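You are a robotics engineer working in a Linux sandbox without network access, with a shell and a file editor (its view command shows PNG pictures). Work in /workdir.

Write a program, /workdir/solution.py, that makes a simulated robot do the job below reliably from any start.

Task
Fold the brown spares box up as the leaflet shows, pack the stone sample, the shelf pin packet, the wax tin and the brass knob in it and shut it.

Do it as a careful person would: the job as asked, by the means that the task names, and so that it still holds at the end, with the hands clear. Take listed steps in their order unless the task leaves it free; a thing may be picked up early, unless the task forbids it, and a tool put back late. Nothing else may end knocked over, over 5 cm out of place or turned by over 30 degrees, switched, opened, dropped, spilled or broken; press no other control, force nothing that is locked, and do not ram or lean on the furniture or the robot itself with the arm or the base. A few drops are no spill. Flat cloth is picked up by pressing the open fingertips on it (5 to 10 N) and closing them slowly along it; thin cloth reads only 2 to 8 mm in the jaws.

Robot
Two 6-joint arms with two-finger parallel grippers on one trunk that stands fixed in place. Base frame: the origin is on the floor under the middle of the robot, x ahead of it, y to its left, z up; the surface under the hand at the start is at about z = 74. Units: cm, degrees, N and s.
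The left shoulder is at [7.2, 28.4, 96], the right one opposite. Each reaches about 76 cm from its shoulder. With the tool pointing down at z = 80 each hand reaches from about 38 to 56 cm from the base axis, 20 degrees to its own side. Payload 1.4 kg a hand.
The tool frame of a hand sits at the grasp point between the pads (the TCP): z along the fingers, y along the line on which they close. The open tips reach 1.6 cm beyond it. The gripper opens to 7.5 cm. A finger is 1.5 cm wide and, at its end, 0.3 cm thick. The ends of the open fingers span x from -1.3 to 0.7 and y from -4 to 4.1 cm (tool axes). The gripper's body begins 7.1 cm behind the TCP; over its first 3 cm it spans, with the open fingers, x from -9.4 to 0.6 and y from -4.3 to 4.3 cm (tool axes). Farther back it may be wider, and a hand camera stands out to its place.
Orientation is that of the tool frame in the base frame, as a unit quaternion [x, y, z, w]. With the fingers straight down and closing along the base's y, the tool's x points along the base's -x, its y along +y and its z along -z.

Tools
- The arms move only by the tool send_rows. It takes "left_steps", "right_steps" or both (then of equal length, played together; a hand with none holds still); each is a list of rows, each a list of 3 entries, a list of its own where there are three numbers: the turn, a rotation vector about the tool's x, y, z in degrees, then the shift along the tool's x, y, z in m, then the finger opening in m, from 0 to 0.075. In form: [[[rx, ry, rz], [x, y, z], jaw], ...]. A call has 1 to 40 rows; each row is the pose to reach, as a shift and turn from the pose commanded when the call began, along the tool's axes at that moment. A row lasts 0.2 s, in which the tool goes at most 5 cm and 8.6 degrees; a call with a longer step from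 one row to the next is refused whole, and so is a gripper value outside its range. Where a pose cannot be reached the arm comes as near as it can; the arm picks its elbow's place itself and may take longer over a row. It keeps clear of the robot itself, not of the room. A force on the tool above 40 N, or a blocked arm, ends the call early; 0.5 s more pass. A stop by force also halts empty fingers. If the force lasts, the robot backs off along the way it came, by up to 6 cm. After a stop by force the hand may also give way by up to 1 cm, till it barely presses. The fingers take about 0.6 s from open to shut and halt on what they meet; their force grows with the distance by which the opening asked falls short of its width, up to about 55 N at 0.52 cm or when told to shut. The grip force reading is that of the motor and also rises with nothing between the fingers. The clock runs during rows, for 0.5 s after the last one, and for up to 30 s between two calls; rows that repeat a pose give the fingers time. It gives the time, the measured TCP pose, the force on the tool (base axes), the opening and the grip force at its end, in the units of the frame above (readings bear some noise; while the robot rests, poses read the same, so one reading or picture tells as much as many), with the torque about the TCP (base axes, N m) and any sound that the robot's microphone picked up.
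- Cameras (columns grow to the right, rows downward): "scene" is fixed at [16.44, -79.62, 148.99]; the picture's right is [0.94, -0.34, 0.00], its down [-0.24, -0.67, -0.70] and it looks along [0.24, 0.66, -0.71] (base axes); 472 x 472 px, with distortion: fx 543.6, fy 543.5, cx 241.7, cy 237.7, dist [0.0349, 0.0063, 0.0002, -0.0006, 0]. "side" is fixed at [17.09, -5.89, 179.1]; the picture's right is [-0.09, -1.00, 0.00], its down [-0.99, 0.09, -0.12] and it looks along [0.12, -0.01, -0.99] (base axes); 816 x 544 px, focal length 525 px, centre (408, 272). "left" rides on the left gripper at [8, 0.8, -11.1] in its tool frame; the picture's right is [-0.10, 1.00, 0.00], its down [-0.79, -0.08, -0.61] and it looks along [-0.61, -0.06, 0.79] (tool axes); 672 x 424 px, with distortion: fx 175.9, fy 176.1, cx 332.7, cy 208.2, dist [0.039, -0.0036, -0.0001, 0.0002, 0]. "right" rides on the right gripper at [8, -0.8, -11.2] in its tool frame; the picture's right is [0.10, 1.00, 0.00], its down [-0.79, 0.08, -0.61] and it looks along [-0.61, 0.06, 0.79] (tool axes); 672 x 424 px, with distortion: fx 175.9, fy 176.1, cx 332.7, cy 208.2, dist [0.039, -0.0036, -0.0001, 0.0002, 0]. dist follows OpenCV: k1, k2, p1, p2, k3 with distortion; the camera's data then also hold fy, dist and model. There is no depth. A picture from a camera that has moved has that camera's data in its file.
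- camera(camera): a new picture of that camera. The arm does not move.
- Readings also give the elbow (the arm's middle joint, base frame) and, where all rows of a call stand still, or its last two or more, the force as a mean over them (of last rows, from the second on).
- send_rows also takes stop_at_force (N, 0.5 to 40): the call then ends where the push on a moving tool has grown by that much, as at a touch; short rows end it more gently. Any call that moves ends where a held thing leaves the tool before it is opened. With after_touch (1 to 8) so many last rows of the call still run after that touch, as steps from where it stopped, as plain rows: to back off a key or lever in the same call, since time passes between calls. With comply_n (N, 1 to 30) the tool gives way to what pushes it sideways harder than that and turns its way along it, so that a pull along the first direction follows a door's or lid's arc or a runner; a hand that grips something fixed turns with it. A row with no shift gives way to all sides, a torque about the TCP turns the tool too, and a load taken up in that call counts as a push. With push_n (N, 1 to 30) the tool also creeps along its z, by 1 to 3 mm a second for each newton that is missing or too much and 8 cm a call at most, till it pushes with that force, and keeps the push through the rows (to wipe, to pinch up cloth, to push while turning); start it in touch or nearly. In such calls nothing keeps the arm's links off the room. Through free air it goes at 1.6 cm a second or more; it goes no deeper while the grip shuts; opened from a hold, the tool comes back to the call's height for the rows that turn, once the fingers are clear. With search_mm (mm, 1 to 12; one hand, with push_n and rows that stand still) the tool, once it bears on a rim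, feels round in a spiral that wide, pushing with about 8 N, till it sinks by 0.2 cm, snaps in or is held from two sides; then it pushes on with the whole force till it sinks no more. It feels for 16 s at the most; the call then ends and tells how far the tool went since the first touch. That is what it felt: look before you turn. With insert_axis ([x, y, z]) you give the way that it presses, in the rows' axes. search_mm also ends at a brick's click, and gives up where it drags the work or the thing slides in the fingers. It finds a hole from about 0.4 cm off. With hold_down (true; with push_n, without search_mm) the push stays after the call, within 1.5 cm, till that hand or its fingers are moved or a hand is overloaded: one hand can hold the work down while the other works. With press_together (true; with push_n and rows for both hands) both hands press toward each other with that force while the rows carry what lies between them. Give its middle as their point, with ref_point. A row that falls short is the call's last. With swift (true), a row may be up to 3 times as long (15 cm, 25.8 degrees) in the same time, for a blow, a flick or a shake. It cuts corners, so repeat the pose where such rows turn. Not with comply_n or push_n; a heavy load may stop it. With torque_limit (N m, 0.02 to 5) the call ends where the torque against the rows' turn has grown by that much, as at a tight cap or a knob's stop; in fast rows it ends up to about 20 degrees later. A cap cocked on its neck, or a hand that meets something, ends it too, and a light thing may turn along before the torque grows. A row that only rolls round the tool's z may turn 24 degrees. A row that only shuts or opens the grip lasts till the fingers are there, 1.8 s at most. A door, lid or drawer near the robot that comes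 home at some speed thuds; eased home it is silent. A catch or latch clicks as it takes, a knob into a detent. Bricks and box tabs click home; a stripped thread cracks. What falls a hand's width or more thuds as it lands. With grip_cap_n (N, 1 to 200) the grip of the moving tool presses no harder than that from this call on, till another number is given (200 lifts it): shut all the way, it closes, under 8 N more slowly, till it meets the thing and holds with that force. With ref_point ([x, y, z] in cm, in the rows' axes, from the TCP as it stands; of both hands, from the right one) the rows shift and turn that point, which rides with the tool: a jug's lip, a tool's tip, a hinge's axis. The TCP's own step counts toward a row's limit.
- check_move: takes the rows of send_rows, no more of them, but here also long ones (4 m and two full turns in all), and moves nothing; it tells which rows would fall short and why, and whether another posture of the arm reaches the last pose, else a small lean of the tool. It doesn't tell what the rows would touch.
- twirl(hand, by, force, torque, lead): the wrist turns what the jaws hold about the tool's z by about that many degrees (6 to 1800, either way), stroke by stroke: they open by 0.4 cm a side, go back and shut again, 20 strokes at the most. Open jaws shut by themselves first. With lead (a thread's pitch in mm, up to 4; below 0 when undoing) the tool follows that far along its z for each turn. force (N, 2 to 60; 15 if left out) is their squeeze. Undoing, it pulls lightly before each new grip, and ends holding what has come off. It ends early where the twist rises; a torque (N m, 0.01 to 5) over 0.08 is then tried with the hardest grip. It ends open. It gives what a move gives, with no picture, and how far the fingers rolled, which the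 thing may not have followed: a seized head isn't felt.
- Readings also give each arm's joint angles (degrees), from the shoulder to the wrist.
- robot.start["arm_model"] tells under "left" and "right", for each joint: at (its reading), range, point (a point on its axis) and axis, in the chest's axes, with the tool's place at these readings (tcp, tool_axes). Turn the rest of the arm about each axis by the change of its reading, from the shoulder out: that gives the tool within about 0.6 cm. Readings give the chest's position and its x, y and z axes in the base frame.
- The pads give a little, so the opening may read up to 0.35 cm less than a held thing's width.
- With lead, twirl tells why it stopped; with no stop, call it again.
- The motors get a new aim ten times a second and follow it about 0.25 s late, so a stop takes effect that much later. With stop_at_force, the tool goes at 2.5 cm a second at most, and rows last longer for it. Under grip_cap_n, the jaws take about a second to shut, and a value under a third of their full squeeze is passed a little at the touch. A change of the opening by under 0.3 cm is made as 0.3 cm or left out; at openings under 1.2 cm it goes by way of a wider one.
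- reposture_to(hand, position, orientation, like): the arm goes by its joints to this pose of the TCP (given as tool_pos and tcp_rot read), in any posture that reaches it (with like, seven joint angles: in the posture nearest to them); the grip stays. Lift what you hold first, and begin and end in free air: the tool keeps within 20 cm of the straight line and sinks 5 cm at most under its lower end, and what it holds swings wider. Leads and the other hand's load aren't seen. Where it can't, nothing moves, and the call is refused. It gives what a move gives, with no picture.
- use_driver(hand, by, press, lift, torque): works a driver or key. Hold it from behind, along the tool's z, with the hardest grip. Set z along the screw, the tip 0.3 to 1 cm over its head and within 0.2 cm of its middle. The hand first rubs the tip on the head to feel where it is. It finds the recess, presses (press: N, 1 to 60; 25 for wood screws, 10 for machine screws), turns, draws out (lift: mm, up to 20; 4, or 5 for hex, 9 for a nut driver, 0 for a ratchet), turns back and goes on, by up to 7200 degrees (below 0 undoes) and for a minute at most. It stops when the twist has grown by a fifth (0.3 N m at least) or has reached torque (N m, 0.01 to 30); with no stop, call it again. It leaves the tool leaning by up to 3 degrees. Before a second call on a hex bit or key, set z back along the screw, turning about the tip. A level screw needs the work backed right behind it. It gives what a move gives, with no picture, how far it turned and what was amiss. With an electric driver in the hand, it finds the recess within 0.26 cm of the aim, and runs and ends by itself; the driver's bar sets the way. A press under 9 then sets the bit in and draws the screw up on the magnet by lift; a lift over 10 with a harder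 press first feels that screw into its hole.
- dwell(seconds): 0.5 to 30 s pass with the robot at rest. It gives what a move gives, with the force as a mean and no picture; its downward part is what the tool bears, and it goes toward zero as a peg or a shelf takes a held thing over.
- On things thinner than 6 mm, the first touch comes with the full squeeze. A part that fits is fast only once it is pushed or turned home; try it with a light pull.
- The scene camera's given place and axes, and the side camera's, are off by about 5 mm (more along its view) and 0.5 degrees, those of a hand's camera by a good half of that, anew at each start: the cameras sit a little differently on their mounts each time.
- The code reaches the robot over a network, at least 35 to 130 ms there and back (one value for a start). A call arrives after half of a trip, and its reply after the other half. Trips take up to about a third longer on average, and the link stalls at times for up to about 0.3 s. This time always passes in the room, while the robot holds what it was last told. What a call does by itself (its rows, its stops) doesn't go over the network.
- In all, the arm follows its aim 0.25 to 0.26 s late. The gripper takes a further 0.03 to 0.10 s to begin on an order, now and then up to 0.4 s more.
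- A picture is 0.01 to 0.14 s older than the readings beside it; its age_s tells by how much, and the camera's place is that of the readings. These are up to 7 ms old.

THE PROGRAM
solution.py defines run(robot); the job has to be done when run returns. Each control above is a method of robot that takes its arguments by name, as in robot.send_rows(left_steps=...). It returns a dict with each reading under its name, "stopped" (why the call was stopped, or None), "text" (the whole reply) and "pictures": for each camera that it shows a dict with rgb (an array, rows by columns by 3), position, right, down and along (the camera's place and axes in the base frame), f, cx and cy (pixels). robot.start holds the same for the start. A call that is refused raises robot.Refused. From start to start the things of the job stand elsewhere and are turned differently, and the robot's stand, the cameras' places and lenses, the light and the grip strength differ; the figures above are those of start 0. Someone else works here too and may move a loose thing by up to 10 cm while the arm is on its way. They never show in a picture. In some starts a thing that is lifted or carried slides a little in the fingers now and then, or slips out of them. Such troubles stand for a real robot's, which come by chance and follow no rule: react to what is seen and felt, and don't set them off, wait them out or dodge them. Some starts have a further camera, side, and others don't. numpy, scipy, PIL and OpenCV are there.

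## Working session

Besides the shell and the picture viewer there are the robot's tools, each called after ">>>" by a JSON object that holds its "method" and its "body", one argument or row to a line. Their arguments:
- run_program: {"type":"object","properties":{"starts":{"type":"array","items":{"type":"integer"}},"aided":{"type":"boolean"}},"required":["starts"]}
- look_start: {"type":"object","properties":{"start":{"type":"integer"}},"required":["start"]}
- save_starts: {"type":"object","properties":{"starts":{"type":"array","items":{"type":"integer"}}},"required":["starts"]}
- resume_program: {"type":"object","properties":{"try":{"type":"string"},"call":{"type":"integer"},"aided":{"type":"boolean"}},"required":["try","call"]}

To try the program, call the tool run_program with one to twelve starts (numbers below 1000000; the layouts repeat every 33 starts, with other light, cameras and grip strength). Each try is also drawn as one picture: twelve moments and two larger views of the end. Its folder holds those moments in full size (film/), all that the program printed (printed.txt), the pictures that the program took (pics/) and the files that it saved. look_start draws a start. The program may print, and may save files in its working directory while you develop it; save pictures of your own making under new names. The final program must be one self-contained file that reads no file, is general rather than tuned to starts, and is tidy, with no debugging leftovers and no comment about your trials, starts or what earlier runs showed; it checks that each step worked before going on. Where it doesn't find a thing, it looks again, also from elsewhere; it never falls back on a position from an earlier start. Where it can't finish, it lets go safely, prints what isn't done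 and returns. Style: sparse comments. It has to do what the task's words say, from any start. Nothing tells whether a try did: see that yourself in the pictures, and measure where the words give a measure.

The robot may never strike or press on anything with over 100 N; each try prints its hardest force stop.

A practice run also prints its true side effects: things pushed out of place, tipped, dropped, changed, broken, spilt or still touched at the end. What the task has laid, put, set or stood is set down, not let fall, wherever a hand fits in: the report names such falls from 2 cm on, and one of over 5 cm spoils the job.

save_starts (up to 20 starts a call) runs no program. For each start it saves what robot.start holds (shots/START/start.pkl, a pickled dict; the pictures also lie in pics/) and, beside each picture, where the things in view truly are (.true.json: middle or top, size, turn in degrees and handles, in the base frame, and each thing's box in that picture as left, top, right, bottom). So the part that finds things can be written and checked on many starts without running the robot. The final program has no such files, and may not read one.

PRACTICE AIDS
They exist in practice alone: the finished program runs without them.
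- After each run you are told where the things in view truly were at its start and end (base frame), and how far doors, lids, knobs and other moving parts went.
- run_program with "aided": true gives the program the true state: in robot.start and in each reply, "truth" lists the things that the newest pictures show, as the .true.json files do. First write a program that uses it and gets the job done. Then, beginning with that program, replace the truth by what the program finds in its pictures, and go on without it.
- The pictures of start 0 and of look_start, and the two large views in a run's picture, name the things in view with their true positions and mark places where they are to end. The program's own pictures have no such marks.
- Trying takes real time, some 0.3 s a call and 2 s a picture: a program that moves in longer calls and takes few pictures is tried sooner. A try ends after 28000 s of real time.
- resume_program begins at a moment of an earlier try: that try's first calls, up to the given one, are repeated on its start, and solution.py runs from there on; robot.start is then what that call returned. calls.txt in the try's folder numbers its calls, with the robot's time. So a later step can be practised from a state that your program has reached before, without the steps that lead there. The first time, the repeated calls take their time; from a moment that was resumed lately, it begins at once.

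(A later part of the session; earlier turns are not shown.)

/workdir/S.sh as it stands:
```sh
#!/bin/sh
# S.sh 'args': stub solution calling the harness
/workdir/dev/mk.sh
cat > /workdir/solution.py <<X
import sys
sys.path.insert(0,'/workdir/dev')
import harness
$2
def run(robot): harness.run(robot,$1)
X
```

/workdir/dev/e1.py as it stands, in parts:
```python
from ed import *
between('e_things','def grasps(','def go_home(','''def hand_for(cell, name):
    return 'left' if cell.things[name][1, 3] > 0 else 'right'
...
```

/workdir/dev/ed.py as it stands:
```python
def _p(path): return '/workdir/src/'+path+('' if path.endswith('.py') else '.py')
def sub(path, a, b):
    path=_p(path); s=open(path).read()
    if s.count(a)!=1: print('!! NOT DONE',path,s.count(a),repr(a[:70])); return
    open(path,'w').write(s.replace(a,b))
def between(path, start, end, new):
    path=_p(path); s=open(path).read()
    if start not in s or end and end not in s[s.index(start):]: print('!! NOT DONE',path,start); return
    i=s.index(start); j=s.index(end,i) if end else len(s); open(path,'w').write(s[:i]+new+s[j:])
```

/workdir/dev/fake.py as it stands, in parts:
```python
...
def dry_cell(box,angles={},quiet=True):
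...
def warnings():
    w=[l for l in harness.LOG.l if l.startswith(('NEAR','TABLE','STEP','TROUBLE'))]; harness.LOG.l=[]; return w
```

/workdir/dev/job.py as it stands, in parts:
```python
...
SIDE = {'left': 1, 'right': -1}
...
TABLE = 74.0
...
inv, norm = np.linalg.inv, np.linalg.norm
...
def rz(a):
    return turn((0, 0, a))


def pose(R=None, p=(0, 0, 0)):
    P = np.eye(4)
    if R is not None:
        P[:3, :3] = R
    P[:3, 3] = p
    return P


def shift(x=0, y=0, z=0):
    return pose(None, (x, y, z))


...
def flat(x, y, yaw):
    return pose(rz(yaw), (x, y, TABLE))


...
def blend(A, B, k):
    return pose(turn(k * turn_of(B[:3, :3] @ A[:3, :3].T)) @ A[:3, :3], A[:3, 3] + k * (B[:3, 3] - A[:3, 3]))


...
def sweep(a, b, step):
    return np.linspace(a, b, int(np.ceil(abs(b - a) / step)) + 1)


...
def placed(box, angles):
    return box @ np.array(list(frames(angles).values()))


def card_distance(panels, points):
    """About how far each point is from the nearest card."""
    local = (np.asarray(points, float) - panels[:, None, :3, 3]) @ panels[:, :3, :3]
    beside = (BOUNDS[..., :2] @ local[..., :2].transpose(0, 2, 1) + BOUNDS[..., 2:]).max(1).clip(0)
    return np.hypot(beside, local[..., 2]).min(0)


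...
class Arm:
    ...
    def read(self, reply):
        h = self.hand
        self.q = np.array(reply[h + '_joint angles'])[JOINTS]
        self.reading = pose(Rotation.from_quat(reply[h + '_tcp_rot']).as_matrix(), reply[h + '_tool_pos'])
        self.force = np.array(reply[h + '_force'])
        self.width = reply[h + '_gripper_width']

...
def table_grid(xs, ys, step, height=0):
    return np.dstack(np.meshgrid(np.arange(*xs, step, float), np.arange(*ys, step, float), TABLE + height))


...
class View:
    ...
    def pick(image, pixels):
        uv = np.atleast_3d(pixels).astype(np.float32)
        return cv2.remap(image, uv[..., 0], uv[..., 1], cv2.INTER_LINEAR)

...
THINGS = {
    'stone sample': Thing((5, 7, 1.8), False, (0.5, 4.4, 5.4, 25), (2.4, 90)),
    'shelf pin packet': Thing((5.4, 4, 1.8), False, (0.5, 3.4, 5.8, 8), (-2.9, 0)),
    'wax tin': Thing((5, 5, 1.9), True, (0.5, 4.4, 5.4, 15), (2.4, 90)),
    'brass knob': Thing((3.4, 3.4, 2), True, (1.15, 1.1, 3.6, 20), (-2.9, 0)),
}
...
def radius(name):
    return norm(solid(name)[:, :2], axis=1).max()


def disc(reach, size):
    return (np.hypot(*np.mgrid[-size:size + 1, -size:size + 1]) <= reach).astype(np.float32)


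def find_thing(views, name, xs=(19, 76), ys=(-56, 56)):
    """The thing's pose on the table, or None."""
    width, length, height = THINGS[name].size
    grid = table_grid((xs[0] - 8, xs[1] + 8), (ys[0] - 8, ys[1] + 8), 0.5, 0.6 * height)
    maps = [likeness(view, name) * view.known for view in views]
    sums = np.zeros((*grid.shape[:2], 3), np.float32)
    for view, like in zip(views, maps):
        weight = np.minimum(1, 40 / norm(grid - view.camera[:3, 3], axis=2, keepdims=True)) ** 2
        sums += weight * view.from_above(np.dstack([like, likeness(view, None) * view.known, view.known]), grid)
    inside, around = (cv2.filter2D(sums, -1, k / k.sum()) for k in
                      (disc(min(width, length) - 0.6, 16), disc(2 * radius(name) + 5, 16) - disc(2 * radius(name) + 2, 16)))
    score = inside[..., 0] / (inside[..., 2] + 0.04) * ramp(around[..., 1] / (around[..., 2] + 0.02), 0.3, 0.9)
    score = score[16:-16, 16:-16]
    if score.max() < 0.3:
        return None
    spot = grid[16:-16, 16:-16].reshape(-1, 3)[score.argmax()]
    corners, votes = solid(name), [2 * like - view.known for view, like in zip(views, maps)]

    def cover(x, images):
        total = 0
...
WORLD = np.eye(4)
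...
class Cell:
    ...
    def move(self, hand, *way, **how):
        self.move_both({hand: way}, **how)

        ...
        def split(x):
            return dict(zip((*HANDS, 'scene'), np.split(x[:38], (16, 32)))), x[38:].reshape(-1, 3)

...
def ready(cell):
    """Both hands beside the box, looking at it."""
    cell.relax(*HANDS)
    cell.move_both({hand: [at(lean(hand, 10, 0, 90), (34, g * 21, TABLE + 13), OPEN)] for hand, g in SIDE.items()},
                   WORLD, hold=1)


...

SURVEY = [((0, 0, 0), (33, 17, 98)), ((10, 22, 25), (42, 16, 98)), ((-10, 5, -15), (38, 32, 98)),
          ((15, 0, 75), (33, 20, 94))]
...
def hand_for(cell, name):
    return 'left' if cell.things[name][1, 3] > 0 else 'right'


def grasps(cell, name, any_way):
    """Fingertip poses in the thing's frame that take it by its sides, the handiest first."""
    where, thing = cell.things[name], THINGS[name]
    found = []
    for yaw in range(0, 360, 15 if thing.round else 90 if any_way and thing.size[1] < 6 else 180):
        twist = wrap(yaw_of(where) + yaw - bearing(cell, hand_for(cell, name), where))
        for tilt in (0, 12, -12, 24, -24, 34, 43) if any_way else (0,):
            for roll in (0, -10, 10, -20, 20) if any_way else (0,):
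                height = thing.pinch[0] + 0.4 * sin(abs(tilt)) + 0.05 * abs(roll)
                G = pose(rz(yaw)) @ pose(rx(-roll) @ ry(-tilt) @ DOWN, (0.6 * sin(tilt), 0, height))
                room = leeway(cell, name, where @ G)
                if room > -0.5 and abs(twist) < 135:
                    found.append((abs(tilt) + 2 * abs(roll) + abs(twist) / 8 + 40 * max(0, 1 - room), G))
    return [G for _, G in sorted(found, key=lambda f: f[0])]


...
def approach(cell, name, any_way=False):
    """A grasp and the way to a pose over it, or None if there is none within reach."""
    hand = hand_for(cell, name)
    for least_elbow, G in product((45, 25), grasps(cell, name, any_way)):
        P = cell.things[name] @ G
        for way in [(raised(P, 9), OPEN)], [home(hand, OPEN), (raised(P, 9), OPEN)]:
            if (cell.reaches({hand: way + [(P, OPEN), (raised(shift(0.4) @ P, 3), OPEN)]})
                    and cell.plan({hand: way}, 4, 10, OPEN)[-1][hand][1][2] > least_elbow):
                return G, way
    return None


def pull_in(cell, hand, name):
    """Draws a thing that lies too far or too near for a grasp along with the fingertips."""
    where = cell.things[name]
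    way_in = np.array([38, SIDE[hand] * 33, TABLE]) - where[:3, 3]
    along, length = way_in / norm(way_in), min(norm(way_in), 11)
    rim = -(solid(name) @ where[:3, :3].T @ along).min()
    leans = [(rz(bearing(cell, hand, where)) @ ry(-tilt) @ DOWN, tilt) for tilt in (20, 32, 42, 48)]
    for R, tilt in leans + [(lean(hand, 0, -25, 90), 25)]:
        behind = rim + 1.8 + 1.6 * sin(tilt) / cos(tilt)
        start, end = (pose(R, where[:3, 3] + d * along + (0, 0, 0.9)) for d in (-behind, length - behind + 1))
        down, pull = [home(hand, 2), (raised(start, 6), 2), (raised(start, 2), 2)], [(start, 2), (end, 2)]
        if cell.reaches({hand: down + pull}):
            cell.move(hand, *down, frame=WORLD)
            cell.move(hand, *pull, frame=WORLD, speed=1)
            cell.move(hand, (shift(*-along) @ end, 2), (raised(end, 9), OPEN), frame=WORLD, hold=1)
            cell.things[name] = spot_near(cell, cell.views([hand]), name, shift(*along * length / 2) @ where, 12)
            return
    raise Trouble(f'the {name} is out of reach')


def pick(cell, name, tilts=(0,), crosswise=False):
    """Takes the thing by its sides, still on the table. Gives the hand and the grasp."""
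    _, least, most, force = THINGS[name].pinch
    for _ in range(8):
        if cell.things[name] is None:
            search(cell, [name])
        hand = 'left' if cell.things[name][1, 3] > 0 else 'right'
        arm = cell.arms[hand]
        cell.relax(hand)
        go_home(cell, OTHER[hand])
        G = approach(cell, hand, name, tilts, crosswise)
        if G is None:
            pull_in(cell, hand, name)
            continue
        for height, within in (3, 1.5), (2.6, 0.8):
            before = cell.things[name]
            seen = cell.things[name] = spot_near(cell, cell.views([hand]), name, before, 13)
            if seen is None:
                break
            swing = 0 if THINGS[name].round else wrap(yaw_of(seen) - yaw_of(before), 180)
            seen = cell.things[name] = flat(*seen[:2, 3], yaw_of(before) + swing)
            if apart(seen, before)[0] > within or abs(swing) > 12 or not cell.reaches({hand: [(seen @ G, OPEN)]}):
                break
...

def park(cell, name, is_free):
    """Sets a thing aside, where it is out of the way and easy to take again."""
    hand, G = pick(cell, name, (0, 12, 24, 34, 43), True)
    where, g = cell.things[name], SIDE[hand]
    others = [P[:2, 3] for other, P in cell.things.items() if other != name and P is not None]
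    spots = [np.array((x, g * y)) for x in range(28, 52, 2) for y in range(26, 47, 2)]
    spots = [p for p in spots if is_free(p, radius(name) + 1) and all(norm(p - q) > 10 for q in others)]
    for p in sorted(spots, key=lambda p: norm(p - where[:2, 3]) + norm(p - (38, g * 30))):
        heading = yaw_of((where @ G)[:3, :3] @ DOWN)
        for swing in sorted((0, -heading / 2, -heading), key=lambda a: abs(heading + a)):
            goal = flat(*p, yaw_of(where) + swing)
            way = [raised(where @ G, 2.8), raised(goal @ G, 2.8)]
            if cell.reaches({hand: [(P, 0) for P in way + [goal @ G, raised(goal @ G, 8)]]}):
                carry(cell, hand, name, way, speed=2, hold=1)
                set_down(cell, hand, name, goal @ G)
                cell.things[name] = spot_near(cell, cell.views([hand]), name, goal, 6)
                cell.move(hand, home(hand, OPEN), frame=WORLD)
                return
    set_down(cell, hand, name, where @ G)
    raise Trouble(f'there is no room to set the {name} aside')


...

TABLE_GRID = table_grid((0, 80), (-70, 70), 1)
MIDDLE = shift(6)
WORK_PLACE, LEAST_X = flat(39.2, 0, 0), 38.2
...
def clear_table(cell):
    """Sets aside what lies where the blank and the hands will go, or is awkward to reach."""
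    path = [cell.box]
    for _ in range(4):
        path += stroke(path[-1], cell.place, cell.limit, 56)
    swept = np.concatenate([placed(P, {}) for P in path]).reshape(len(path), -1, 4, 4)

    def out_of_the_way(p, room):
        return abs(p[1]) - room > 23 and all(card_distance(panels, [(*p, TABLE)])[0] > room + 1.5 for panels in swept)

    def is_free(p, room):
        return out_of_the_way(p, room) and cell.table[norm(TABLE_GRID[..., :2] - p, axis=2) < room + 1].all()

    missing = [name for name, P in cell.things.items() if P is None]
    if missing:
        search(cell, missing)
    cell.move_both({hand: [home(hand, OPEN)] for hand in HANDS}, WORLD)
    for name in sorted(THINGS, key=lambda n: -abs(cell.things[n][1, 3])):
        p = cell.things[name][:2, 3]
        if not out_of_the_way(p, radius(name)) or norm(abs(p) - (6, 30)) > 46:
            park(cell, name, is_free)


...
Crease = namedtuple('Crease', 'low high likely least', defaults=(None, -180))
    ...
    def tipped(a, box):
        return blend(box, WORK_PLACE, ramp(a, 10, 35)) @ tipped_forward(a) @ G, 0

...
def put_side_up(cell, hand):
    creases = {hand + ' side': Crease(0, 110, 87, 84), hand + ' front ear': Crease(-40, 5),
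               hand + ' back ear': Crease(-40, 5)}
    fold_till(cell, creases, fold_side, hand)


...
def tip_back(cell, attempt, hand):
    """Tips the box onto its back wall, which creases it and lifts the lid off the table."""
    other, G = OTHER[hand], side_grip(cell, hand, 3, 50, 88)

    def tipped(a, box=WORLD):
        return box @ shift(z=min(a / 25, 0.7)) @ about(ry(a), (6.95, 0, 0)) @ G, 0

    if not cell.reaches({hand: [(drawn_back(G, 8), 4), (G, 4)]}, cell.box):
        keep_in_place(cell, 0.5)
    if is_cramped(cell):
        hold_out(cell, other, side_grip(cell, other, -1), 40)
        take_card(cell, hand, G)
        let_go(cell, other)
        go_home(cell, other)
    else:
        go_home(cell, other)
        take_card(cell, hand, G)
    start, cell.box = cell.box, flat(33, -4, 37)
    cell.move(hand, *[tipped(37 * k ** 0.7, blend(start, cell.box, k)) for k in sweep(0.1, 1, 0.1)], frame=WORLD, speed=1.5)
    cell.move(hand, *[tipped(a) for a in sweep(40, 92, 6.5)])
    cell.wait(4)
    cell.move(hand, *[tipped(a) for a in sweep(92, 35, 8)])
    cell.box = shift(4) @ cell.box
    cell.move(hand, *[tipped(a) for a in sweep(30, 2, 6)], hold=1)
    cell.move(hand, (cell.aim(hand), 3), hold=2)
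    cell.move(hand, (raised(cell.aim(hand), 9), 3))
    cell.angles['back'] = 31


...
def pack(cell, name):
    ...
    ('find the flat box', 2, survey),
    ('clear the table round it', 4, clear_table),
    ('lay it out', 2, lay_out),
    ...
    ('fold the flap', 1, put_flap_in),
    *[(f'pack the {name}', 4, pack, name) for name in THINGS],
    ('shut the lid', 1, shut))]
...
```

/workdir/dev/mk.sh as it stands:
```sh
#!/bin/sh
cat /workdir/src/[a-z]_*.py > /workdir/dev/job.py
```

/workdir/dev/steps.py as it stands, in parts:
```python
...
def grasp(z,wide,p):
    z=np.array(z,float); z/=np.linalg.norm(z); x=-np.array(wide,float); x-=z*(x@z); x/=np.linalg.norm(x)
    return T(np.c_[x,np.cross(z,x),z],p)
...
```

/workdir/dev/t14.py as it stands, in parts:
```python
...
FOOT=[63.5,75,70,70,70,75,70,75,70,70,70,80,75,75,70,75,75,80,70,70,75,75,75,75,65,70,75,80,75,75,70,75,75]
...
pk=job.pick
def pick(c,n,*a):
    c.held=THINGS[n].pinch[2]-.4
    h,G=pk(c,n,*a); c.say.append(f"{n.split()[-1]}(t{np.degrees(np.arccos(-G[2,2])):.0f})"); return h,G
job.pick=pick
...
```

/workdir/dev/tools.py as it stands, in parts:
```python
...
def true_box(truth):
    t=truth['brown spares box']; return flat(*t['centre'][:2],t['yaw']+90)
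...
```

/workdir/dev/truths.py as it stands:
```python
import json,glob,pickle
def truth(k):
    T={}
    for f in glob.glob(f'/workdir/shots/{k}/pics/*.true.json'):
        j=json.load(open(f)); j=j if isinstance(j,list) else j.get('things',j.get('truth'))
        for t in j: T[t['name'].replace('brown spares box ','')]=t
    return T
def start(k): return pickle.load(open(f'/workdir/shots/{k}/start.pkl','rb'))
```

```bash
cd /workdir/dev; cat > e2.py <<'E'
from ed import *
sub('e_things',"for roll in (0, -10, 10, -20, 20) if any_way else (0,):","for roll in (0, -10, 10) if any_way else (0,):")
sub('e_things','def pull_in(cell, hand, name):\n    """Draws a thing that lies too far or too near for a grasp along with the fingertips."""\n    where = cell.things[name]\n',
 'def pull_in(cell, name):\n    """Draws a thing that lies too far or too near for a grasp along with the fingertips."""\n    where, hand = cell.things[name], hand_for(cell, name)\n')
sub('e_things','''def pick(cell, name, tilts=(0,), crosswise=False):
    """Takes the thing by its sides, still on the table. Gives the hand and the grasp."""''','''def pick(cell, name, any_way=False):
    """Takes the thing, still on the table, from straight above or any way. Gives the hand and the grasp."""''')
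sub('e_things','''        hand = 'left' if cell.things[name][1, 3] > 0 else 'right'
        arm = cell.arms[hand]
''','''        hand = hand_for(cell, name)
        arm = cell.arms[hand]
''')
sub('e_things','''        G = approach(cell, hand, name, tilts, crosswise)
        if G is None:
            pull_in(cell, hand, name)
            continue
''','''        G, way = approach(cell, name, any_way)
        if G is None:
            (pull_in if any_way else park)(cell, name)
            continue
        cell.move(hand, *way, frame=WORLD, hold=5)
''')
sub('e_things','''    """A grasp and the way to a pose over it, or None if there is none within reach."""''','''    """A grasp and the way to a pose over it, if there is one within reach."""''')
sub('e_things','''                return G, way
    return None
''','''                return G, way
    return None, None
''')
sub('e_things','''def park(cell, name, is_free):
    """Sets a thing aside, where it is out of the way and easy to take again."""
    hand, G = pick(cell, name, (0, 12, 24, 34, 43), True)
    where, g = cell.things[name], SIDE[hand]
    others = [P[:2, 3] for other, P in cell.things.items() if other != name and P is not None]
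    spots = [np.array((x, g * y)) for x in range(28, 52, 2) for y in range(26, 47, 2)]
    spots = [p for p in spots if is_free(p, radius(name) + 1) and all(norm(p - q) > 10 for q in others)]
''','''def is_aside(p, room, swept):
    """Whether a spot is clear of where the hands work and of the card in each of these placings."""
    return abs(p[1]) - room > 23 and all(card_distance(panels, [(*p, TABLE)])[0] > room + 1.5 for panels in swept)


def park(cell, name, swept=None):
    """Sets a thing aside, where it is out of the way and easy to take again."""
    hand, G = pick(cell, name, any_way=True)
    where, g, room = cell.things[name], SIDE[hand], radius(name) + 1
    swept = swept or [placed(cell.box, cell.angles)]
    others = [P[:2, 3] for other, P in cell.things.items() if other != name and P is not None]
    spots = [np.array((x, g * y)) for x in range(28, 52, 2) for y in range(26, 47, 2)]
    spots = [p for p in spots if is_aside(p, room, swept) and all(norm(p - q) > 10 for q in others)
             and cell.table[norm(TABLE_GRID[..., :2] - p, axis=2) < room + 1].all()]
''')
sub('e_things','SURVEY = [','TABLE_GRID = table_grid((0, 80), (-70, 70), 1)\nSURVEY = [')
sub('f_blank','TABLE_GRID = table_grid((0, 80), (-70, 70), 1)\n','')
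between('f_blank','    swept = np.concatenate([placed(P, {}) for P in path])','    missing = [','''    swept = [placed(P, {}) for P in path]
''')
sub('f_blank','''        if not out_of_the_way(p, radius(name)) or norm(abs(p) - (6, 30)) > 46:
            park(cell, name, is_free)''','''        if not is_aside(p, radius(name), swept) or norm(abs(p) - (6, 30)) > 46:
            park(cell, name, swept)''')
sub('g_walls',"Crease(0, 110, 87, 84), hand + ' front ear'","Crease(0, 110, 87, 82), hand + ' front ear'")
sub('z_run',"('clear the table round it', 4, clear_table)","('clear the table round it', 8, clear_table)")
sub('z_run',"(f'pack the {name}', 4, pack, name)","(f'pack the {name}', 7, pack, name)")
E
python3 e2.py; ./mk.sh; sed -i 's/def pick(c,n,\*a):/def pick(c,n,*a,**k):/; s/h,G=pk(c,n,\*a)/h,G=pk(c,n,*a,**k)/; s/def pull_in(c,h,n): c.say.append(.PULL.); pi(c,h,n)/def pull_in(c,n): c.say.append("PULL"); pi(c,n)/' t14.py
cat > t22.py <<'E'
# dry clear + pack for all layouts
exec(open('t14.py').read().split('for k in map')[0])
OPENBOX={'left side':90,'right side':90,'front':90,'top':90,'inner':90,'back':34,'lid':26,'flap':65,'left wing':90,'right wing':90,'left back ear':90,'right back ear':90,'left front ear':90,'right front ear':90}
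fs=job.free_slot
def free_slot(c,*a):
    c.last=fs(c,*a); return c.last
job.free_slot=free_slot
job.spot_near=lambda c,v,n,where,w: shift(-5)@where if w==12 else c.box@pose(rz(-c.last[2]),(*c.last[:2],0)) if w==10 else where
for k in map(int,sys.argv[1:] or range(33)):
    T=truth(k); c=dry_cell(true_box(T)); c.limit=FOOT[k]-1.2; c.place=flat(min(39.2,c.limit-29.85),0,0); c.say=[]; c.held=None; job.ready(c)
    c.table=job.TABLE_GRID[...,0]>FOOT[k]-52; c.things={n:flat(*T[n]['centre'][:2],T[n]['yaw']+90) for n in THINGS}
    for n,P in c.things.items(): c.table|=norm(job.TABLE_GRID-P[:3,3],axis=2)<job.radius(n)+3
    try:
        job.clear_table(c); c.say.append('||'); c.box=flat(38.5,0,0); c.angles=dict(OPENBOX)
        for n in THINGS: job.pack(c,n)
        print(k,round(c.robot.t),*c.say,*set(warnings()),flush=True)
    except Trouble as e: print(k,*c.say,'!!',e,[f'{f.name}:{f.lineno}' for f in traceback.extract_tb(e.__traceback__) if f.filename.endswith('job.py')],flush=True); warnings()
E
(timeout 550 python3 t22.py $(seq 0 16) > o1.txt 2>&1 &  timeout 550 python3 t22.py $(seq 17 32) > o2.txt 2>&1; wait); cat o1.txt o2.txt
```

```text
0 147 packet(t0) sample(t0) || sample(t0) packet(t0) tin(t0) knob(t0)
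1 181 knob(t24) packet(t24) tin(t0) sample(t0) || sample(t0) packet(t0) tin(t0) knob(t0)
2 165 tin(t0) packet(t0) knob(t0) || sample(t0) packet(t0) tin(t0) knob(t0)
3 145 tin(t0) knob(t0) || sample(t0) packet(t0) tin(t0) knob(t0)
4 146 sample(t0) knob(t0) || sample(t0) packet(t0) tin(t0) knob(t0)
5 176 PULL sample(t0) knob(t0) tin(t43) || sample(t0) packet(t0) tin(t0) knob(t0)
6 125 knob(t0) || sample(t0) packet(t0) tin(t0) knob(t0)
7 173 packet(t0) tin(t34) sample(t0) || sample(t0) packet(t0) tin(t0) knob(t0)
8 170 knob(t0) packet(t24) tin(t0) || sample(t0) packet(t0) tin(t0) knob(t0)
9 151 packet(t24) tin(t0) || sample(t0) packet(t0) tin(t0) knob(t0)
10 157 tin(t0) knob(t0) packet(t0) || sample(t0) packet(t0) tin(t0) knob(t0)
11 165 knob(t0) packet(t43) sample(t12) || sample(t0) packet(t0) tin(t0) knob(t0)
12 148 packet(t12) knob(t0) || sample(t0) packet(t0) tin(t0) knob(t0)
13 141 knob(t0) tin(t0) || sample(t0) packet(t0) tin(t0) knob(t0)
14 171 packet(t0) knob(t0) tin(t24) || sample(t0) packet(t0) tin(t0) knob(t0)
15 165 sample(t0) tin(t0) packet(t0) || sample(t0) packet(t0) tin(t0) knob(t0)
16 165 sample(t0) tin(t0) packet(t0) || sample(t0) packet(t0) tin(t0) knob(t0)
17 157 packet(t0) sample(t0) || sample(t0) packet(t0) tin(t0) knob(t0)
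18 171 tin(t0) packet(t0) || sample(t10) sample(t0) packet(t0) tin(t0) knob(t0)
19 138 knob(t0) packet(t0) || sample(t0) packet(t0) tin(t0) knob(t0)
20 147 tin(t0) knob(t0) || sample(t0) packet(t0) tin(t0) knob(t0)
21 130 knob(t24) || sample(t0) packet(t0) tin(t0) knob(t0)
22 176 tin(t24) packet(t0) knob(t0) || sample(t0) packet(t0) tin(t0) knob(t0)
23 166 sample(t0) knob(t0) tin(t0) || sample(t0) packet(t0) tin(t0) knob(t0)
24 145 tin(t0) knob(t0) || sample(t0) packet(t0) tin(t0) knob(t0)
25 168 knob(t0) packet(t0) sample(t24) || sample(t0) packet(t0) tin(t0) knob(t0)
26 178 packet(t0) tin(t34) sample(t0) || sample(t0) packet(t0) tin(t0) knob(t0)
27 186 packet(t43) sample(t12) tin(t12) knob(t0) || sample(t0) packet(t0) tin(t0) knob(t0)
28 144 knob(t0) packet(t0) || sample(t0) packet(t0) tin(t0) knob(t0)
29 144 sample(t0) tin(t0) || sample(t0) packet(t0) tin(t0) knob(t0)
30 142 sample(t0) packet(t0) || sample(t0) packet(t0) tin(t0) knob(t0)
31 149 packet(t0) sample(t0) || sample(t0) packet(t0) tin(t0) knob(t0)
32 133 tin(t24) || sample(t0) packet(t0) tin(t0) knob(t0)
```

```bash
cd /workdir; for d in runs/061* runs/062*; do echo "$(basename $d): $(awk '/^STATE/{st=$2} /THING/{split($3,a,","); if ($3=="None") {printf "[%s None after %s] ", $2, st; next}; if (($2 in X) && $2!="" ) {d=sqrt((a[1]-X[$2])^2+(a[2]-Y[$2])^2); if (d>2.5 && prev ~ /approach|SEEN|go_home|THING|search|pick/) printf "[%s %.0f after %s %s] ", $2, d, st, substr(prev,1,14)}; X[$2]=a[1]; Y[$2]=a[2]; if ($4=="err") {split($5,e,","); if (e[1]^2+e[2]^2>4) printf "{ERR %s %s %s} ", $2,$5,st}} {prev=$0}' $d/log.txt)"; done
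```

```text
061_start0: 
061_start10: 
061_start11: 
061_start12: 
061_start24: 
061_start4: {ERR knob 2.1,0.8 survey} {ERR knob 2.4,0.9 survey} {ERR knob 1.9,0.7 survey} 
061_start6: 
061_start7: 
061_start8: 
061_start9: [knob 6 after wax 413 pick:1086 ] 
062_start0: 
062_start14: 
062_start15: 
062_start16: 
062_start17: [packet 4 after stone 405 SEEN look_] [tin None after pin] [tin 36 after pin 453 SEEN look_] 
062_start18: 
062_start20: 
062_start21: 
```

```bash
cd /workdir; sed -n '/STATE wax/,/STATE brass/p' runs/061_start9/log.txt | cut -c1-170 | head -20; sed -n '/STATE pin/,/STATE wax/p' runs/062_start17/log.txt | cut -c1-170 | head -24;  for d in runs/061* runs/062*; do echo "$(basename $d) $(grep -c THING $d/log.txt)"; done | tr '\n' ' '; sed -n '/STATE wax/,/STATE brass/p' runs/061_start24/log.txt | cut -c1-170 | head -20
```

```text
STATE wax call 410 t 783 | 38.3,-0.5,-1 LS:89 LBE:86 LFE:90 back:39 LW:96 front:90 top:90 inner:90 lid:20 RS:89 RFE:90 RBE:86 RW:96 flap:65
411 approach:1038 R 9.9,-28.7,10.8 e-0.2,-0.3,0.7 w7.47 F[-2 -1  0] | 38.3,-0.5,-1 
   THING knob 48.8,-28.8,11 err 0.9,0.4 0
413 pick:1086 R 10.4,-28.6,4.7 e0.0,-0.2,0.6 w7.47 F[0 0 1] | 38.3,-0.5,-1 
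   THING knob 52.9,-33.5,-2 err 1.0,0.4 0
415 pick:1096 R 10.6,-28.5,8.9 e0.2,-0.0,-0.1 w7.47 F[ 1  0 -2] | 38.3,-0.5,-1 
416 approach:1038 R 14.3,-33.4,10.8 e-0.3,-0.3,0.7 w7.47 F[-3  0 -1] | 38.3,-0.5,-1 
   THING knob 53.1,-33.5,2 err 1.2,0.4 0
418 pick:1086 R 14.7,-33.5,4.6 e-0.1,-0.4,0.4 w7.47 F[-1 -1  1] | 38.3,-0.5,-1 
   THING knob 53.1,-33.4,-2 err 1.2,0.5 0
420 pick:1086 R 14.7,-32.9,3.8 e-0.0,0.2,0.0 w7.47 F[0 0 1] | 38.3,-0.5,-1 
421 pick:1089 R 14.7,-33.2,1.2 e-0.0,-0.1,0.1 w7.47 F[-1  0  1] | 38.3,-0.5,-1 
422 pick:1091 R 14.7,-33.1,1.1 e-0.0,-0.0,-0.1 w1.68 F[0 1 3] | 38.3,-0.5,-1 
423 pack:1837 R -3.0,-19.0,4.6 e-0.0,0.0,0.4 w1.68 F[ 4  1 -2] | 38.3,-0.5,-1 
424 pack:1838 R -2.8,-5.2,4.7 e0.1,0.0,0.4 w1.68 F[-3 -1  0] | 38.3,-0.5,-1 
425 set_down:1112 R -3.0,-5.3,1.5 e-0.1,-0.1,0.2 w1.68 F[-1  0  5] | 38.3,-0.5,-1 
426 set_down:1114 R -2.8,-5.2,1.4 e0.1,0.0,0.0 w2.58 F[-1  0  1] | 38.3,-0.5,-1 
427 set_down:1116 R -2.8,-5.3,7.8 e0.1,-0.1,0.5 w2.58 F[ 0 -1 -2] | 38.3,-0.5,-1 
428 pack:1840 R -1.8,-5.1,9.9 e0.2,-0.0,0.6 w7.50 F[-4 -2  0] | 38.3,-0.5,-1 
   THING knob 35.5,-5.6,11 err 0.6,0.4 0
STATE pin call 425 t 808 | 39.0,-0.4,-1 RFE:90 LFE:90 top:89 inner:90 front:90 RS:89 LS:89 RBE:86 back:39 LBE:86 RW:96 lid:24 LW:96 flap:65
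426 approach:1038 R -0.8,-40.7,9.4 e0.2,-0.1,-0.1 w7.50 F[-3  1  0] | 39.0,-0.4,-1 
   THING tin 37.6,-40.8,4 err -0.2,-0.2 0
428 pick:1086 R -0.8,-40.5,3.4 e0.0,0.1,-0.1 w7.50 F[0 0 2] | 39.0,-0.4,-1 
   THING tin 37.6,-40.7,22 err -0.2,-0.1 0
430 pick:1086 R -0.8,-40.4,3.1 e0.0,0.0,0.0 w7.50 F[-1  0  1] | 39.0,-0.4,-1 
431 pick:1089 R -0.8,-40.4,0.5 e0.0,0.0,0.0 w7.50 F[-1  1  1] | 39.0,-0.4,-1 
432 pick:1091 R -0.9,-40.4,0.4 e-0.1,0.0,-0.1 w4.88 F[0 0 0] | 39.0,-0.4,-1 
433 pack:1838 R -3.2,-18.7,3.3 e-0.2,0.3,-0.2 w4.88 F[ 2  0 -1] | 39.0,-0.4,-1 
434 pack:1839 R 2.2,-5.0,3.5 e-0.2,0.2,-0.2 w4.88 F[-4 -2  0] | 39.0,-0.4,-1 
435 set_down:1112 R 2.4,-5.1,0.8 e0.0,0.1,0.1 w4.88 F[ 0 -1  2] | 39.0,-0.4,-1 
436 set_down:1114 R 2.4,-5.1,0.8 e0.0,0.1,0.1 w5.78 F[0 1 1] | 39.0,-0.4,-1 
437 set_down:1116 R 2.1,-5.0,6.5 e-0.3,0.2,-0.2 w5.78 F[ 2  1 -2] | 39.0,-0.4,-1 
438 pack:1841 R -2.3,-4.8,8.3 e-0.3,0.3,-0.3 w7.48 F[ 4  3 -1] | 39.0,-0.4,-1 
   THING tin None
440 go_home:1028 R -4.8,-24.6,15.0 e-0.3,0.2,-0.0 w7.48 F[ 3  1 -1] | 39.0,-0.4,-1 
TROUBLE pack the wax tin: the wax tin is not seen in the box
441 release:1973 L -5.4,25.3,15.0 e-0.1,0.0,-0.0 w7.46 F[ 4 -1  0] | 39.0,-0.4,-1 
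442 release:1973 R -4.8,-24.6,15.0 e0.1,-0.0,0.0 w7.48 F[-3  0 -1] | 39.0,-0.4,-1 
443 retreat:1983 L -6.4,27.2,18.0 e-0.3,-0.1,-0.0 w7.46 F[2 1 0] | 39.0,-0.4,-1 
445 retreat:1983 R -5.7,-26.9,18.1 e-0.2,-0.1,0.1 w7.48 F[2 0 1] | 39.0,-0.4,-1 
453 SEEN look_at_lid:1778 38.8,-0.3,-0.6 err -0.2,0.1,0.4 sup 515/597 back:37[39](27/34) lid:26[24](30/33) flap:62[65](53/63) LW:99[96](52/55) RW:97[96](34/36)
   THING tin 41.0,-5.2,-16 err -0.4,0.2 0
457 SEEN wax 38.8,-0.3,-0.6 err -0.2,0.1,0.4
061_start0 10 061_start10 25 061_start11 25 061_start12 22 061_start24 25 061_start4 10 061_start6 19 061_start7 25 061_start8 25 061_start9 24 062_start0 22 062_start14 28 062_start15 25 062_start16 25 062_start17 32 062_start18 10 062_start20 22 062_start21 19 STATE wax call 414 t 824 | 39.5,-0.3,-1 RFE:90 RS:89 front:90 LBE:86 top:90 inner:89 LS:89 LW:96 RBE:86 back:38 LFE:90 lid:22 flap:66 RW:96
415 approach:1038 R -10.4,-26.2,10.2 e0.2,-0.3,0.0 w7.50 F[ 3  1 -1] | 39.5,-0.3,-1 
   THING knob 27.8,-26.1,-4 err -0.8,-0.0 0
417 pick:1086 R -10.7,-26.3,4.0 e0.0,-0.2,-0.1 w7.50 F[0 0 1] | 39.5,-0.3,-1 
   THING knob 27.8,-26.1,4 err -0.8,0.0 0
419 pick:1086 R -10.8,-25.8,3.8 e-0.0,0.2,0.0 w7.50 F[-1 -1  1] | 39.5,-0.3,-1 
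420 pick:1089 R -10.7,-26.2,1.2 e0.1,-0.2,0.0 w7.50 F[0 0 2] | 39.5,-0.3,-1 
421 pick:1091 R -10.6,-26.1,1.1 e0.1,-0.2,-0.0 w1.70 F[0 0 3] | 39.5,-0.3,-1 
   >> stopped in row 4 (right hand): the held thing left the tool; the commanded pose is now the measured one
423 pack:1837 R -2.9,-18.9,4.1 e0.1,0.1,-0.0 w0.00 F[-3 -1  1] | 39.5,-0.3,-1 
TROUBLE pack the brass knob: the brass knob slipped out of the fingers
424 release:1972 L -5.1,24.9,15.1 e-0.0,-0.1,0.0 w7.50 F[-2  1  0] | 39.5,-0.3,-1 
425 release:1972 R -3.2,-18.9,4.2 e-0.2,-0.0,0.0 w2.50 F[1 1 0] | 39.5,-0.3,-1 
426 retreat:1982 L -5.8,27.2,17.9 e0.0,0.1,-0.1 w7.50 F[4 0 1] | 39.5,-0.3,-1 
428 retreat:1982 R -5.8,-26.9,18.0 e-0.3,-0.0,-0.0 w2.50 F[3 1 1] | 39.5,-0.3,-1 
436 SEEN look_at_lid:1777 38.7,-0.1,-0.4 err -0.8,0.2,0.6 sup 537/605 back:37[38](33/38) lid:24[22](23/23) flap:65[66](58/61) LW:98[96](39/43) RW:98[96](49/52)
   THING knob 28.4,-26.2,8 err -0.7,0.1 0
441 go_home:1028 L -5.0,25.1,14.8 e-0.2,-0.0,-0.2 w7.50 F[-1 -1  0] | 39.5,-0.3,-1 
442 approach:1038 R -10.3,-26.1,10.0 e-0.2,0.1,-0.1 w7.50 F[1 1 0] | 39.5,-0.3,-1 
   THING knob 28.4,-26.2,4 err -0.7,0.1 0
```

```bash
cd /workdir; awk 'length>120{print FILENAME": "FNR": "length}' src/*.py; python3 -m pyflakes dev/job.py 2>&1 | head
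sed -n 1,270p src/c_vision.py
```

```text
src/c_vision.py: 324: 124
src/h_lid.py: 41: 124
python3.13: No module named pyflakes


# ---------------------------------------------------------------- pictures

def table_grid(xs, ys, step, height=0):
    return np.dstack(np.meshgrid(np.arange(*xs, step, float), np.arange(*ys, step, float), TABLE + height))


def camera_pose(picture):
    return pose(squared_up(np.transpose([picture['right'], picture['down'], picture['along']])), picture['position'])


class View:
    """An undistorted picture as colour cues, measured against the colour of the table."""

    def __init__(self, picture, camera, hidden=(), white=None):
        self.camera = camera
        self.f = np.array([picture['f'], picture.get('fy', picture['f'])])
        self.centre = np.array([picture['cx'], picture['cy']])
        K = np.array([[self.f[0], 0, self.centre[0]], [0, self.f[1], self.centre[1]], [0, 0, 1]])
        rgb = np.dstack([picture['rgb'], np.ones_like(picture['rgb'][..., 0])]).astype(np.float32)
        rgb = cv2.undistort(rgb, K, np.array(picture.get('dist', np.zeros(5)), float))
        known = (rgb[..., 3] > 0.99).astype(np.uint8)
        for points in hidden:
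            self.paint(known, points, 0)
        self.known = cv2.erode(known, np.ones((7, 7), np.uint8), borderValue=0).astype(np.float32)
        r, g, b = np.log(cv2.GaussianBlur(rgb[..., :3], (0, 0), 0.7) + 3).transpose(2, 0, 1)
        self.cues = np.dstack([r - g, g - b, (r + g + b) / 3])
        self.white = self.table_colour() if white is None else white
        self.cues -= self.white
        card = np.clip(self.cues[..., 0] / 0.21 + self.cues[..., 1] / 0.53, -0.1, 1.1)
        sure = self.known * np.clip((self.cues[..., 2] + self.white[2] - 2.6) / 0.6, 0, 1)
        self.vote = cv2.resize(np.clip(4 * card - 2, -1, 1) * sure, None, fx=0.5, fy=0.5, interpolation=cv2.INTER_AREA)
        slopes = [cv2.Sobel(cv2.GaussianBlur(m, (0, 0), 0.6), cv2.CV_32F, *d, scale=1 / 8)
                  for m in (card, self.cues[..., 2]) for d in ((1, 0), (0, 1))]
        self.slopes = np.dstack(slopes) * self.known[..., None]

    def local(self, points):
        return (np.asarray(points, float) - self.camera[:3, 3]) @ self.camera[:3, :3]

    def pixels(self, points):
        c = self.local(points)
        return self.centre + self.f * c[..., :2] / np.maximum(c[..., 2:], 1e-3)

    def rays(self, pixels):
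        xy = (pixels - self.centre) / self.f
        return np.concatenate([xy, np.ones_like(xy[..., :1])], -1) @ self.camera[:3, :3].T

    def paint(self, canvas, points, value, scale=1.0):
        """Fills the outline of a convex solid."""
        c = self.local(points)
        ahead = c[:, 2] > 1.5
        if not ahead.any():
            return
        a, b = c[ahead][:, None], c[~ahead][None]
        c = np.r_[c[ahead], (a + (b - a) * (a[..., 2:] - 1.5) / (a[..., 2:] - b[..., 2:])).reshape(-1, 3)]
        uv = (self.centre + 0.5 + self.f * c[:, :2] / c[:, 2:]) * scale - 0.5
        cv2.fillConvexPoly(canvas, cv2.convexHull(np.round(uv * 16).astype(np.int32)), value, cv2.LINE_8, 4)

    @staticmethod
    def pick(image, pixels):
        uv = np.atleast_3d(pixels).astype(np.float32)
        return cv2.remap(image, uv[..., 0], uv[..., 1], cv2.INTER_LINEAR)

    def from_above(self, image, points):
        pixels = (self.pixels(points) + 0.5) * len(image) / len(self.known) - 0.5
        return self.pick(image, np.where(self.local(points)[..., 2:] > 1, pixels, -9).clip(-9, 9999))

    def table_colour(self):
        grid = table_grid((28, 62), (-50, 50), 1)
        cues = self.from_above(self.cues, grid)[self.from_above(self.known, grid) > 0.99]
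        if len(cues) < 100:
            return np.float32([0.05, 0.19, 5.1])
        cues = cues[cues[:, 2] >= np.percentile(cues[:, 2], 40)]
        cues = cues[cues[:, 0] < np.percentile(cues[:, 0], 20) + 0.07]
        unclipped = cues[cues[:, 2] < 5.4]
        return np.median(unclipped if len(unclipped) > 50 else cues, 0)


# ---------------------------------------------------------------- fitting the box to pictures

Edges = namedtuple('Edges', 'panel point pixel normal rim weight')


def first_hits(panels, origin, rays):
    """Index (-1 for none) and depth of the first panel on each ray."""
    o = np.einsum('pi,pij->pj', origin - panels[:, :3, 3], panels[:, :3, :3])
    d = rays @ panels[:, :3, :3]
    t = (CARD / 2 - o[:, 2:]) / (d[..., 2] + 1e-9)
    xy = o[:, None, :2] + t[..., None] * d[..., :2]
    inside = (BOUNDS[..., :2] @ xy.transpose(0, 2, 1) + BOUNDS[..., 2:]).max(1) <= 0
    t = np.where(inside & (t > 0), t, 1e6)
    depth = t.min(0)
    return np.where(depth < 1e6, t.argmin(0), -1), depth


def visible_edges(view, panels, among=None):
    """The model's edge points that the view should show, against the background (rim) or other card."""
    keep = np.flatnonzero(np.ones(len(EDGE_PANEL)) if among is None else among[EDGE_PANEL])
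    k = EDGE_PANEL[keep]
    R = panels[k, :3, :3]
    point = np.einsum('nij,nj->ni', R[..., :2], EDGE_POINT[keep]) + R[..., 2] * CARD / 2 + panels[k, :3, 3]
    along, out = (np.einsum('nij,nj->ni', R[..., :2], v[keep]) for v in (EDGE_ALONG, EDGE_OUT))
    sight = np.cross(along, point - view.camera[:3, 3])
    point += R[..., 2] * CARD * 0.4 * np.tanh(3 * (sight * R[..., 2]).sum(1) / ((sight * out).sum(1) + 1e-9))[:, None]
    pixel, depth = view.pixels(point), view.local(point)[:, 2]
    tangent = (view.pixels(point + 0.1 * along) - pixel) * 8
    length = norm(tangent, axis=1) + 1e-9
    normal = np.c_[tangent[:, 1], -tangent[:, 0]] / length[:, None]
    normal *= np.sign(((view.pixels(point + 0.1 * out) - pixel) * normal).sum(1))[:, None]
    ok = (depth > 3) & (view.pick(view.known, pixel.clip(-9, 9999)[None])[0] > 0.99)
    k, point, pixel, depth, normal, length = (v[ok] for v in (k, point, pixel, depth, normal, length))
    probes = pixel + np.array([-2, 2, 4.0])[:, None, None] * normal
    hit, far = (v.reshape(3, -1) for v in first_hits(panels, view.camera[:3, 3], view.rays(probes).reshape(-1, 3)))
    rim = hit[1] < 0
    bend = abs((panels[k, :3, 2] * panels[hit[1], :3, 2]).sum(1))
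    ok = (hit[0] == k) & (hit[1] == hit[2]) & (hit[1] != k) & (far[1] > depth - 0.8)
    ok &= rim | (bend < 0.85) | (far[1] > depth + 2)
    weight = np.minimum(length, 8) / 8 * np.where(rim | (far[1] > depth + 1), 1, 0.5)
    return Edges(*(v[ok] for v in (k, point, pixel, normal, rim, weight)))


def edge_strength(view, edges, steps):
    g = view.pick(view.slopes, edges.pixel[:, None] + steps[:, None] * edges.normal[:, None])
    card, light = ((g[..., i:i + 2] * edges.normal[:, None]).sum(-1) for i in (0, 2))
    return np.where(edges.rim[:, None], -card / 0.16, abs(light) / 0.05)


def area_score(views, panels):
    total = 0
    for view in views:
        canvas = np.zeros(view.vote.shape, np.uint8)
        for P, corners in zip(panels, CORNERS):
            view.paint(canvas, apply(P, corners), 1, 0.5)
        total += cv2.mean(view.vote, canvas)[0] * cv2.countNonZero(canvas)
    return total


def edge_score(views, panels, among=None):
    total = 0
    for view in views:
        edges = visible_edges(view, panels, among)
        if len(edges.panel):
            strength = edge_strength(view, edges, np.arange(-2, 2.1)) * [0.7, 0.9, 1, 0.9, 0.7]
            total += edges.weight @ (strength.max(1).clip(0, 1) - 0.4)
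    return total


def climb(score, start, steps, rounds=3):
    """Pattern search for the best score."""
    x, steps = np.array(start, float), np.diag(np.array(steps, float))
    best = score(x)
    for _ in range(rounds):
        for _ in range(8):
            before = best
            for d in np.r_[steps, -steps]:
                s = score(x + d)
                if s > best:
                    best, x = s, x + d
            if best == before:
                break
        steps = steps / 2
    return x, best


def refine(views, box, angles, hinges, box_sd, camera_sd, reach):
    """Draws the model's edges onto those in the pictures; the cameras may give a little too."""
    angles, n = dict(angles), 6 + len(hinges)
    sd = np.r_[box_sd, [15] * len(hinges), np.tile(np.repeat(camera_sd, 3), len(views))]
    moved, support = np.zeros(len(sd)), np.zeros((len(NAMES), 2))
    for r in reach:
        panels, rows, misses, weights = placed(box, angles), [], [], []
        support[:] = 0
        for i, view in enumerate(views):
            e = visible_edges(view, panels)
            if not len(e.panel):
                continue
            steps = np.arange(-r - 1, r + 1.1, 0.5)
            g = edge_strength(view, e, steps)
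            peak = (np.minimum(g, 1 + 0.1 * g) * np.exp(-0.3 * (steps / r) ** 2)).argmax(1)
            near = g * (abs(steps - steps[peak, None]) <= 2)
            w = np.maximum(near - 0.6 * near.max(1, keepdims=True), 0) + 1e-9
            miss, found = w @ steps / w.sum(1), near.max(1) > 0.4
            c, m = view.local(e.point), e.normal * view.f
            pull = np.c_[m, -(m * c[:, :2]).sum(1) / c[:, 2]] / c[:, 2:] @ view.camera[:3, :3].T
            J = np.zeros((len(miss), len(sd)))
            J[:, :6] = np.c_[pull, np.radians(np.cross(e.point - box[:3, 3], pull))]
            for j, name in enumerate(hinges):
                P, p = panels[NAMES.index(name)], PANELS[name]
                speed = np.cross(P[:3, :2] @ p.axis, e.point - apply(P, (*p.pivot, CARD / 2)))
                J[:, 6 + j] = np.radians((speed * pull).sum(1)) * MOVES[name][e.panel]
            J[:, n + 6 * i:n + 6 * i + 6] = -np.c_[pull, np.radians(np.cross(e.point - view.camera[:3, 3], pull))]
            rows.append(J), misses.append(miss), weights.append(e.weight * found * np.where(e.rim, 1, 0.6))
            np.add.at(support, e.panel, np.c_[e.weight * found * (abs(miss) < 1.8), e.weight])
        if not rows:
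            break
        J, miss, weight = (np.concatenate(v) for v in (rows, misses, weights))
        step = np.zeros(len(sd))
        for scale in np.maximum([r / 2, r / 3, r / 4, r / 4], 1):
            w = weight / (1 + ((miss - J @ step) / scale) ** 2) ** 2 / scale ** 2
            spread = inv((J.T * w) @ J + np.diag(sd ** -2.0))
            step = spread @ ((J.T * w) @ miss - moved / sd ** 2)
        moved += step
        box = nudged(box, step[:6])
        for name, d in zip(hinges, step[6:]):
            angles[name] = angles.get(name, 0) + d
        for view, i in zip(views, range(n, len(sd), 6)):
            view.camera, view.spread = nudged(view.camera, step[i:i + 6]), spread[i:i + 6, i:i + 6]
    return box, angles, dict(zip(NAMES, support))


ON_TABLE = (2, 2, 0.02, 0.3, 0.3, 6)


def fit_box(views, box, angles, spans):
    """Pose and crease angles from a guess. spans gives, for each crease that is sought, its range."""
    angles = dict(angles)

    def scan(name, candidates):
        def score(a):
            panels = placed(box, {**angles, name: a})
            return edge_score(views, panels, MOVES[name]) + area_score(views, panels) / 25 - abs(a - angles[name]) / 40
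        angles[name] = max(candidates, key=score)

    for name in spans:
        angles.setdefault(name, 0)
    for size in (1.0, 0.5):
        x, _ = climb(lambda x: area_score(views, placed(box @ pose(rz(x[2]), (x[0], x[1], 0)), angles)),
                     (0, 0, 0), (size, size, 3 * size))
        box = box @ pose(rz(x[2]), (x[0], x[1], 0))
        for name, (low, high) in spans.items():
            scan(name, sweep(low, high, 4))
        box, angles, support = refine(views, box, angles, list(spans), ON_TABLE, (0.1, 0.25), (6, 4, 3))
    return box, angles, support


def blank_guesses(views):
    """The likeliest pose of the flat blank, and the likeliest one that is turned end for end."""
    grid = table_grid((0, 90), (-60, 60), 1)
    votes = sum(view.from_above(view.vote, grid) for view in views).clip(-2, 2)
    found = []
    for yaw in range(0, 360, 3):
        stencil = np.zeros((65, 65), np.float32)
        for corners in CORNERS:
            cv2.fillConvexPoly(stencil, np.int32(((corners @ rz(yaw).T)[:, :2] + 32) * 16), 1, cv2.LINE_8, 4)
        score = cv2.filter2D(votes, -1, stencil, borderType=cv2.BORDER_CONSTANT)
        found.append((score.max(), yaw, grid.reshape(-1, 3)[score.argmax(), :2]))
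    best = max(found, key=lambda f: f[0])
    other = max((f for f in found if abs(wrap(f[1] - best[1])) > 160), key=lambda f: f[0])
    return [flat(*xy, yaw) for _, yaw, xy in (best, other)]


def align(view, box, rough):
    """Moves the view's camera till the flat blank fits. Gives the edge points that fit, and those that should."""
    start, panels = view.camera, placed(box, {})

    def score(x):
        view.camera = nudged(start, x)
        return area_score([view], panels)
    if rough:
        view.camera = nudged(start, climb(score, np.zeros(6), (1, 1, 0.3, 2, 2, 2))[0])
    support = refine([view], box, {}, [], [1e-3] * 6, (1.5, 4), (10, 8, 6, 4, 3, 3))[2]
    return sum(support.values())


# ---------------------------------------------------------------- finding the things and the leaflet

# size: width (in the jaws), length, height; pinch: height of the fingertips, least and most opening, force in N;
# slot: the X of its row in the box, and the turn of the hand there
Thing = namedtuple('Thing', 'size round pinch slot')
```

```bash
cd /workdir/dev; cat > e3.py <<'E'
from ed import *
sub('c_vision','''    inside, around = (cv2.filter2D(sums, -1, k / k.sum()) for k in
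                      (disc(min(width, length) - 0.6, 16), disc(2 * radius(name) + 5, 16) - disc(2 * radius(name) + 2, 16)))
''','''    core, ring = disc(min(width, length) - 0.6, 16), disc(2 * radius(name) + 5, 16) - disc(2 * radius(name) + 2, 16)
    inside, around = (cv2.filter2D(sums, -1, k / k.sum()) for k in (core, ring))
''')
sub('h_lid','''    cell.move(hand, *[tipped(37 * k ** 0.7, blend(start, cell.box, k)) for k in sweep(0.1, 1, 0.1)], frame=WORLD, speed=1.5)
''','''    cell.move(hand, *[tipped(37 * k ** 0.7, blend(start, cell.box, k)) for k in sweep(0.1, 1, 0.1)],
              frame=WORLD, speed=1.5)
''')
E
python3 e3.py; cd ..; ./S.sh ""; sed -i 's/robot,)/robot)/' solution.py; cp dev/job.py dev/job_063.py; cat solution.py; cd dev; python3 dry2.py sideR shut 39.2 | cut -c1-150 | tr '\n' ';'
```

```text
import sys
sys.path.insert(0,'/workdir/dev')
import harness

def run(robot): harness.run(robot)
sideR 47 TABLE fold_side:1434 -1.4;sideL 46 TABLE fold_side:1434 -1.4;room 0;earsL 58;earsR 58;tip 24;crease 41 NEAR crease_top:1525 2.4 NEAR crease_top:1527 2.1;roll 70 NEAR roll_inner:1540 2.2;back 33;up 16;wingL 27;wingR 27;flap 34;slot ('left', 'stone sample') [ 2.4  5.2 90. ];stone 30;slot ('right', 'shelf pin packet') [-2.9 -5.2  0. ];pin 24;slot ('left', 'wax tin') [ 2.4 -1.6 90. ];wax 27;slot ('right', 'brass knob') [-2.9  0.8  0. ];brass 25;shut 51;
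```

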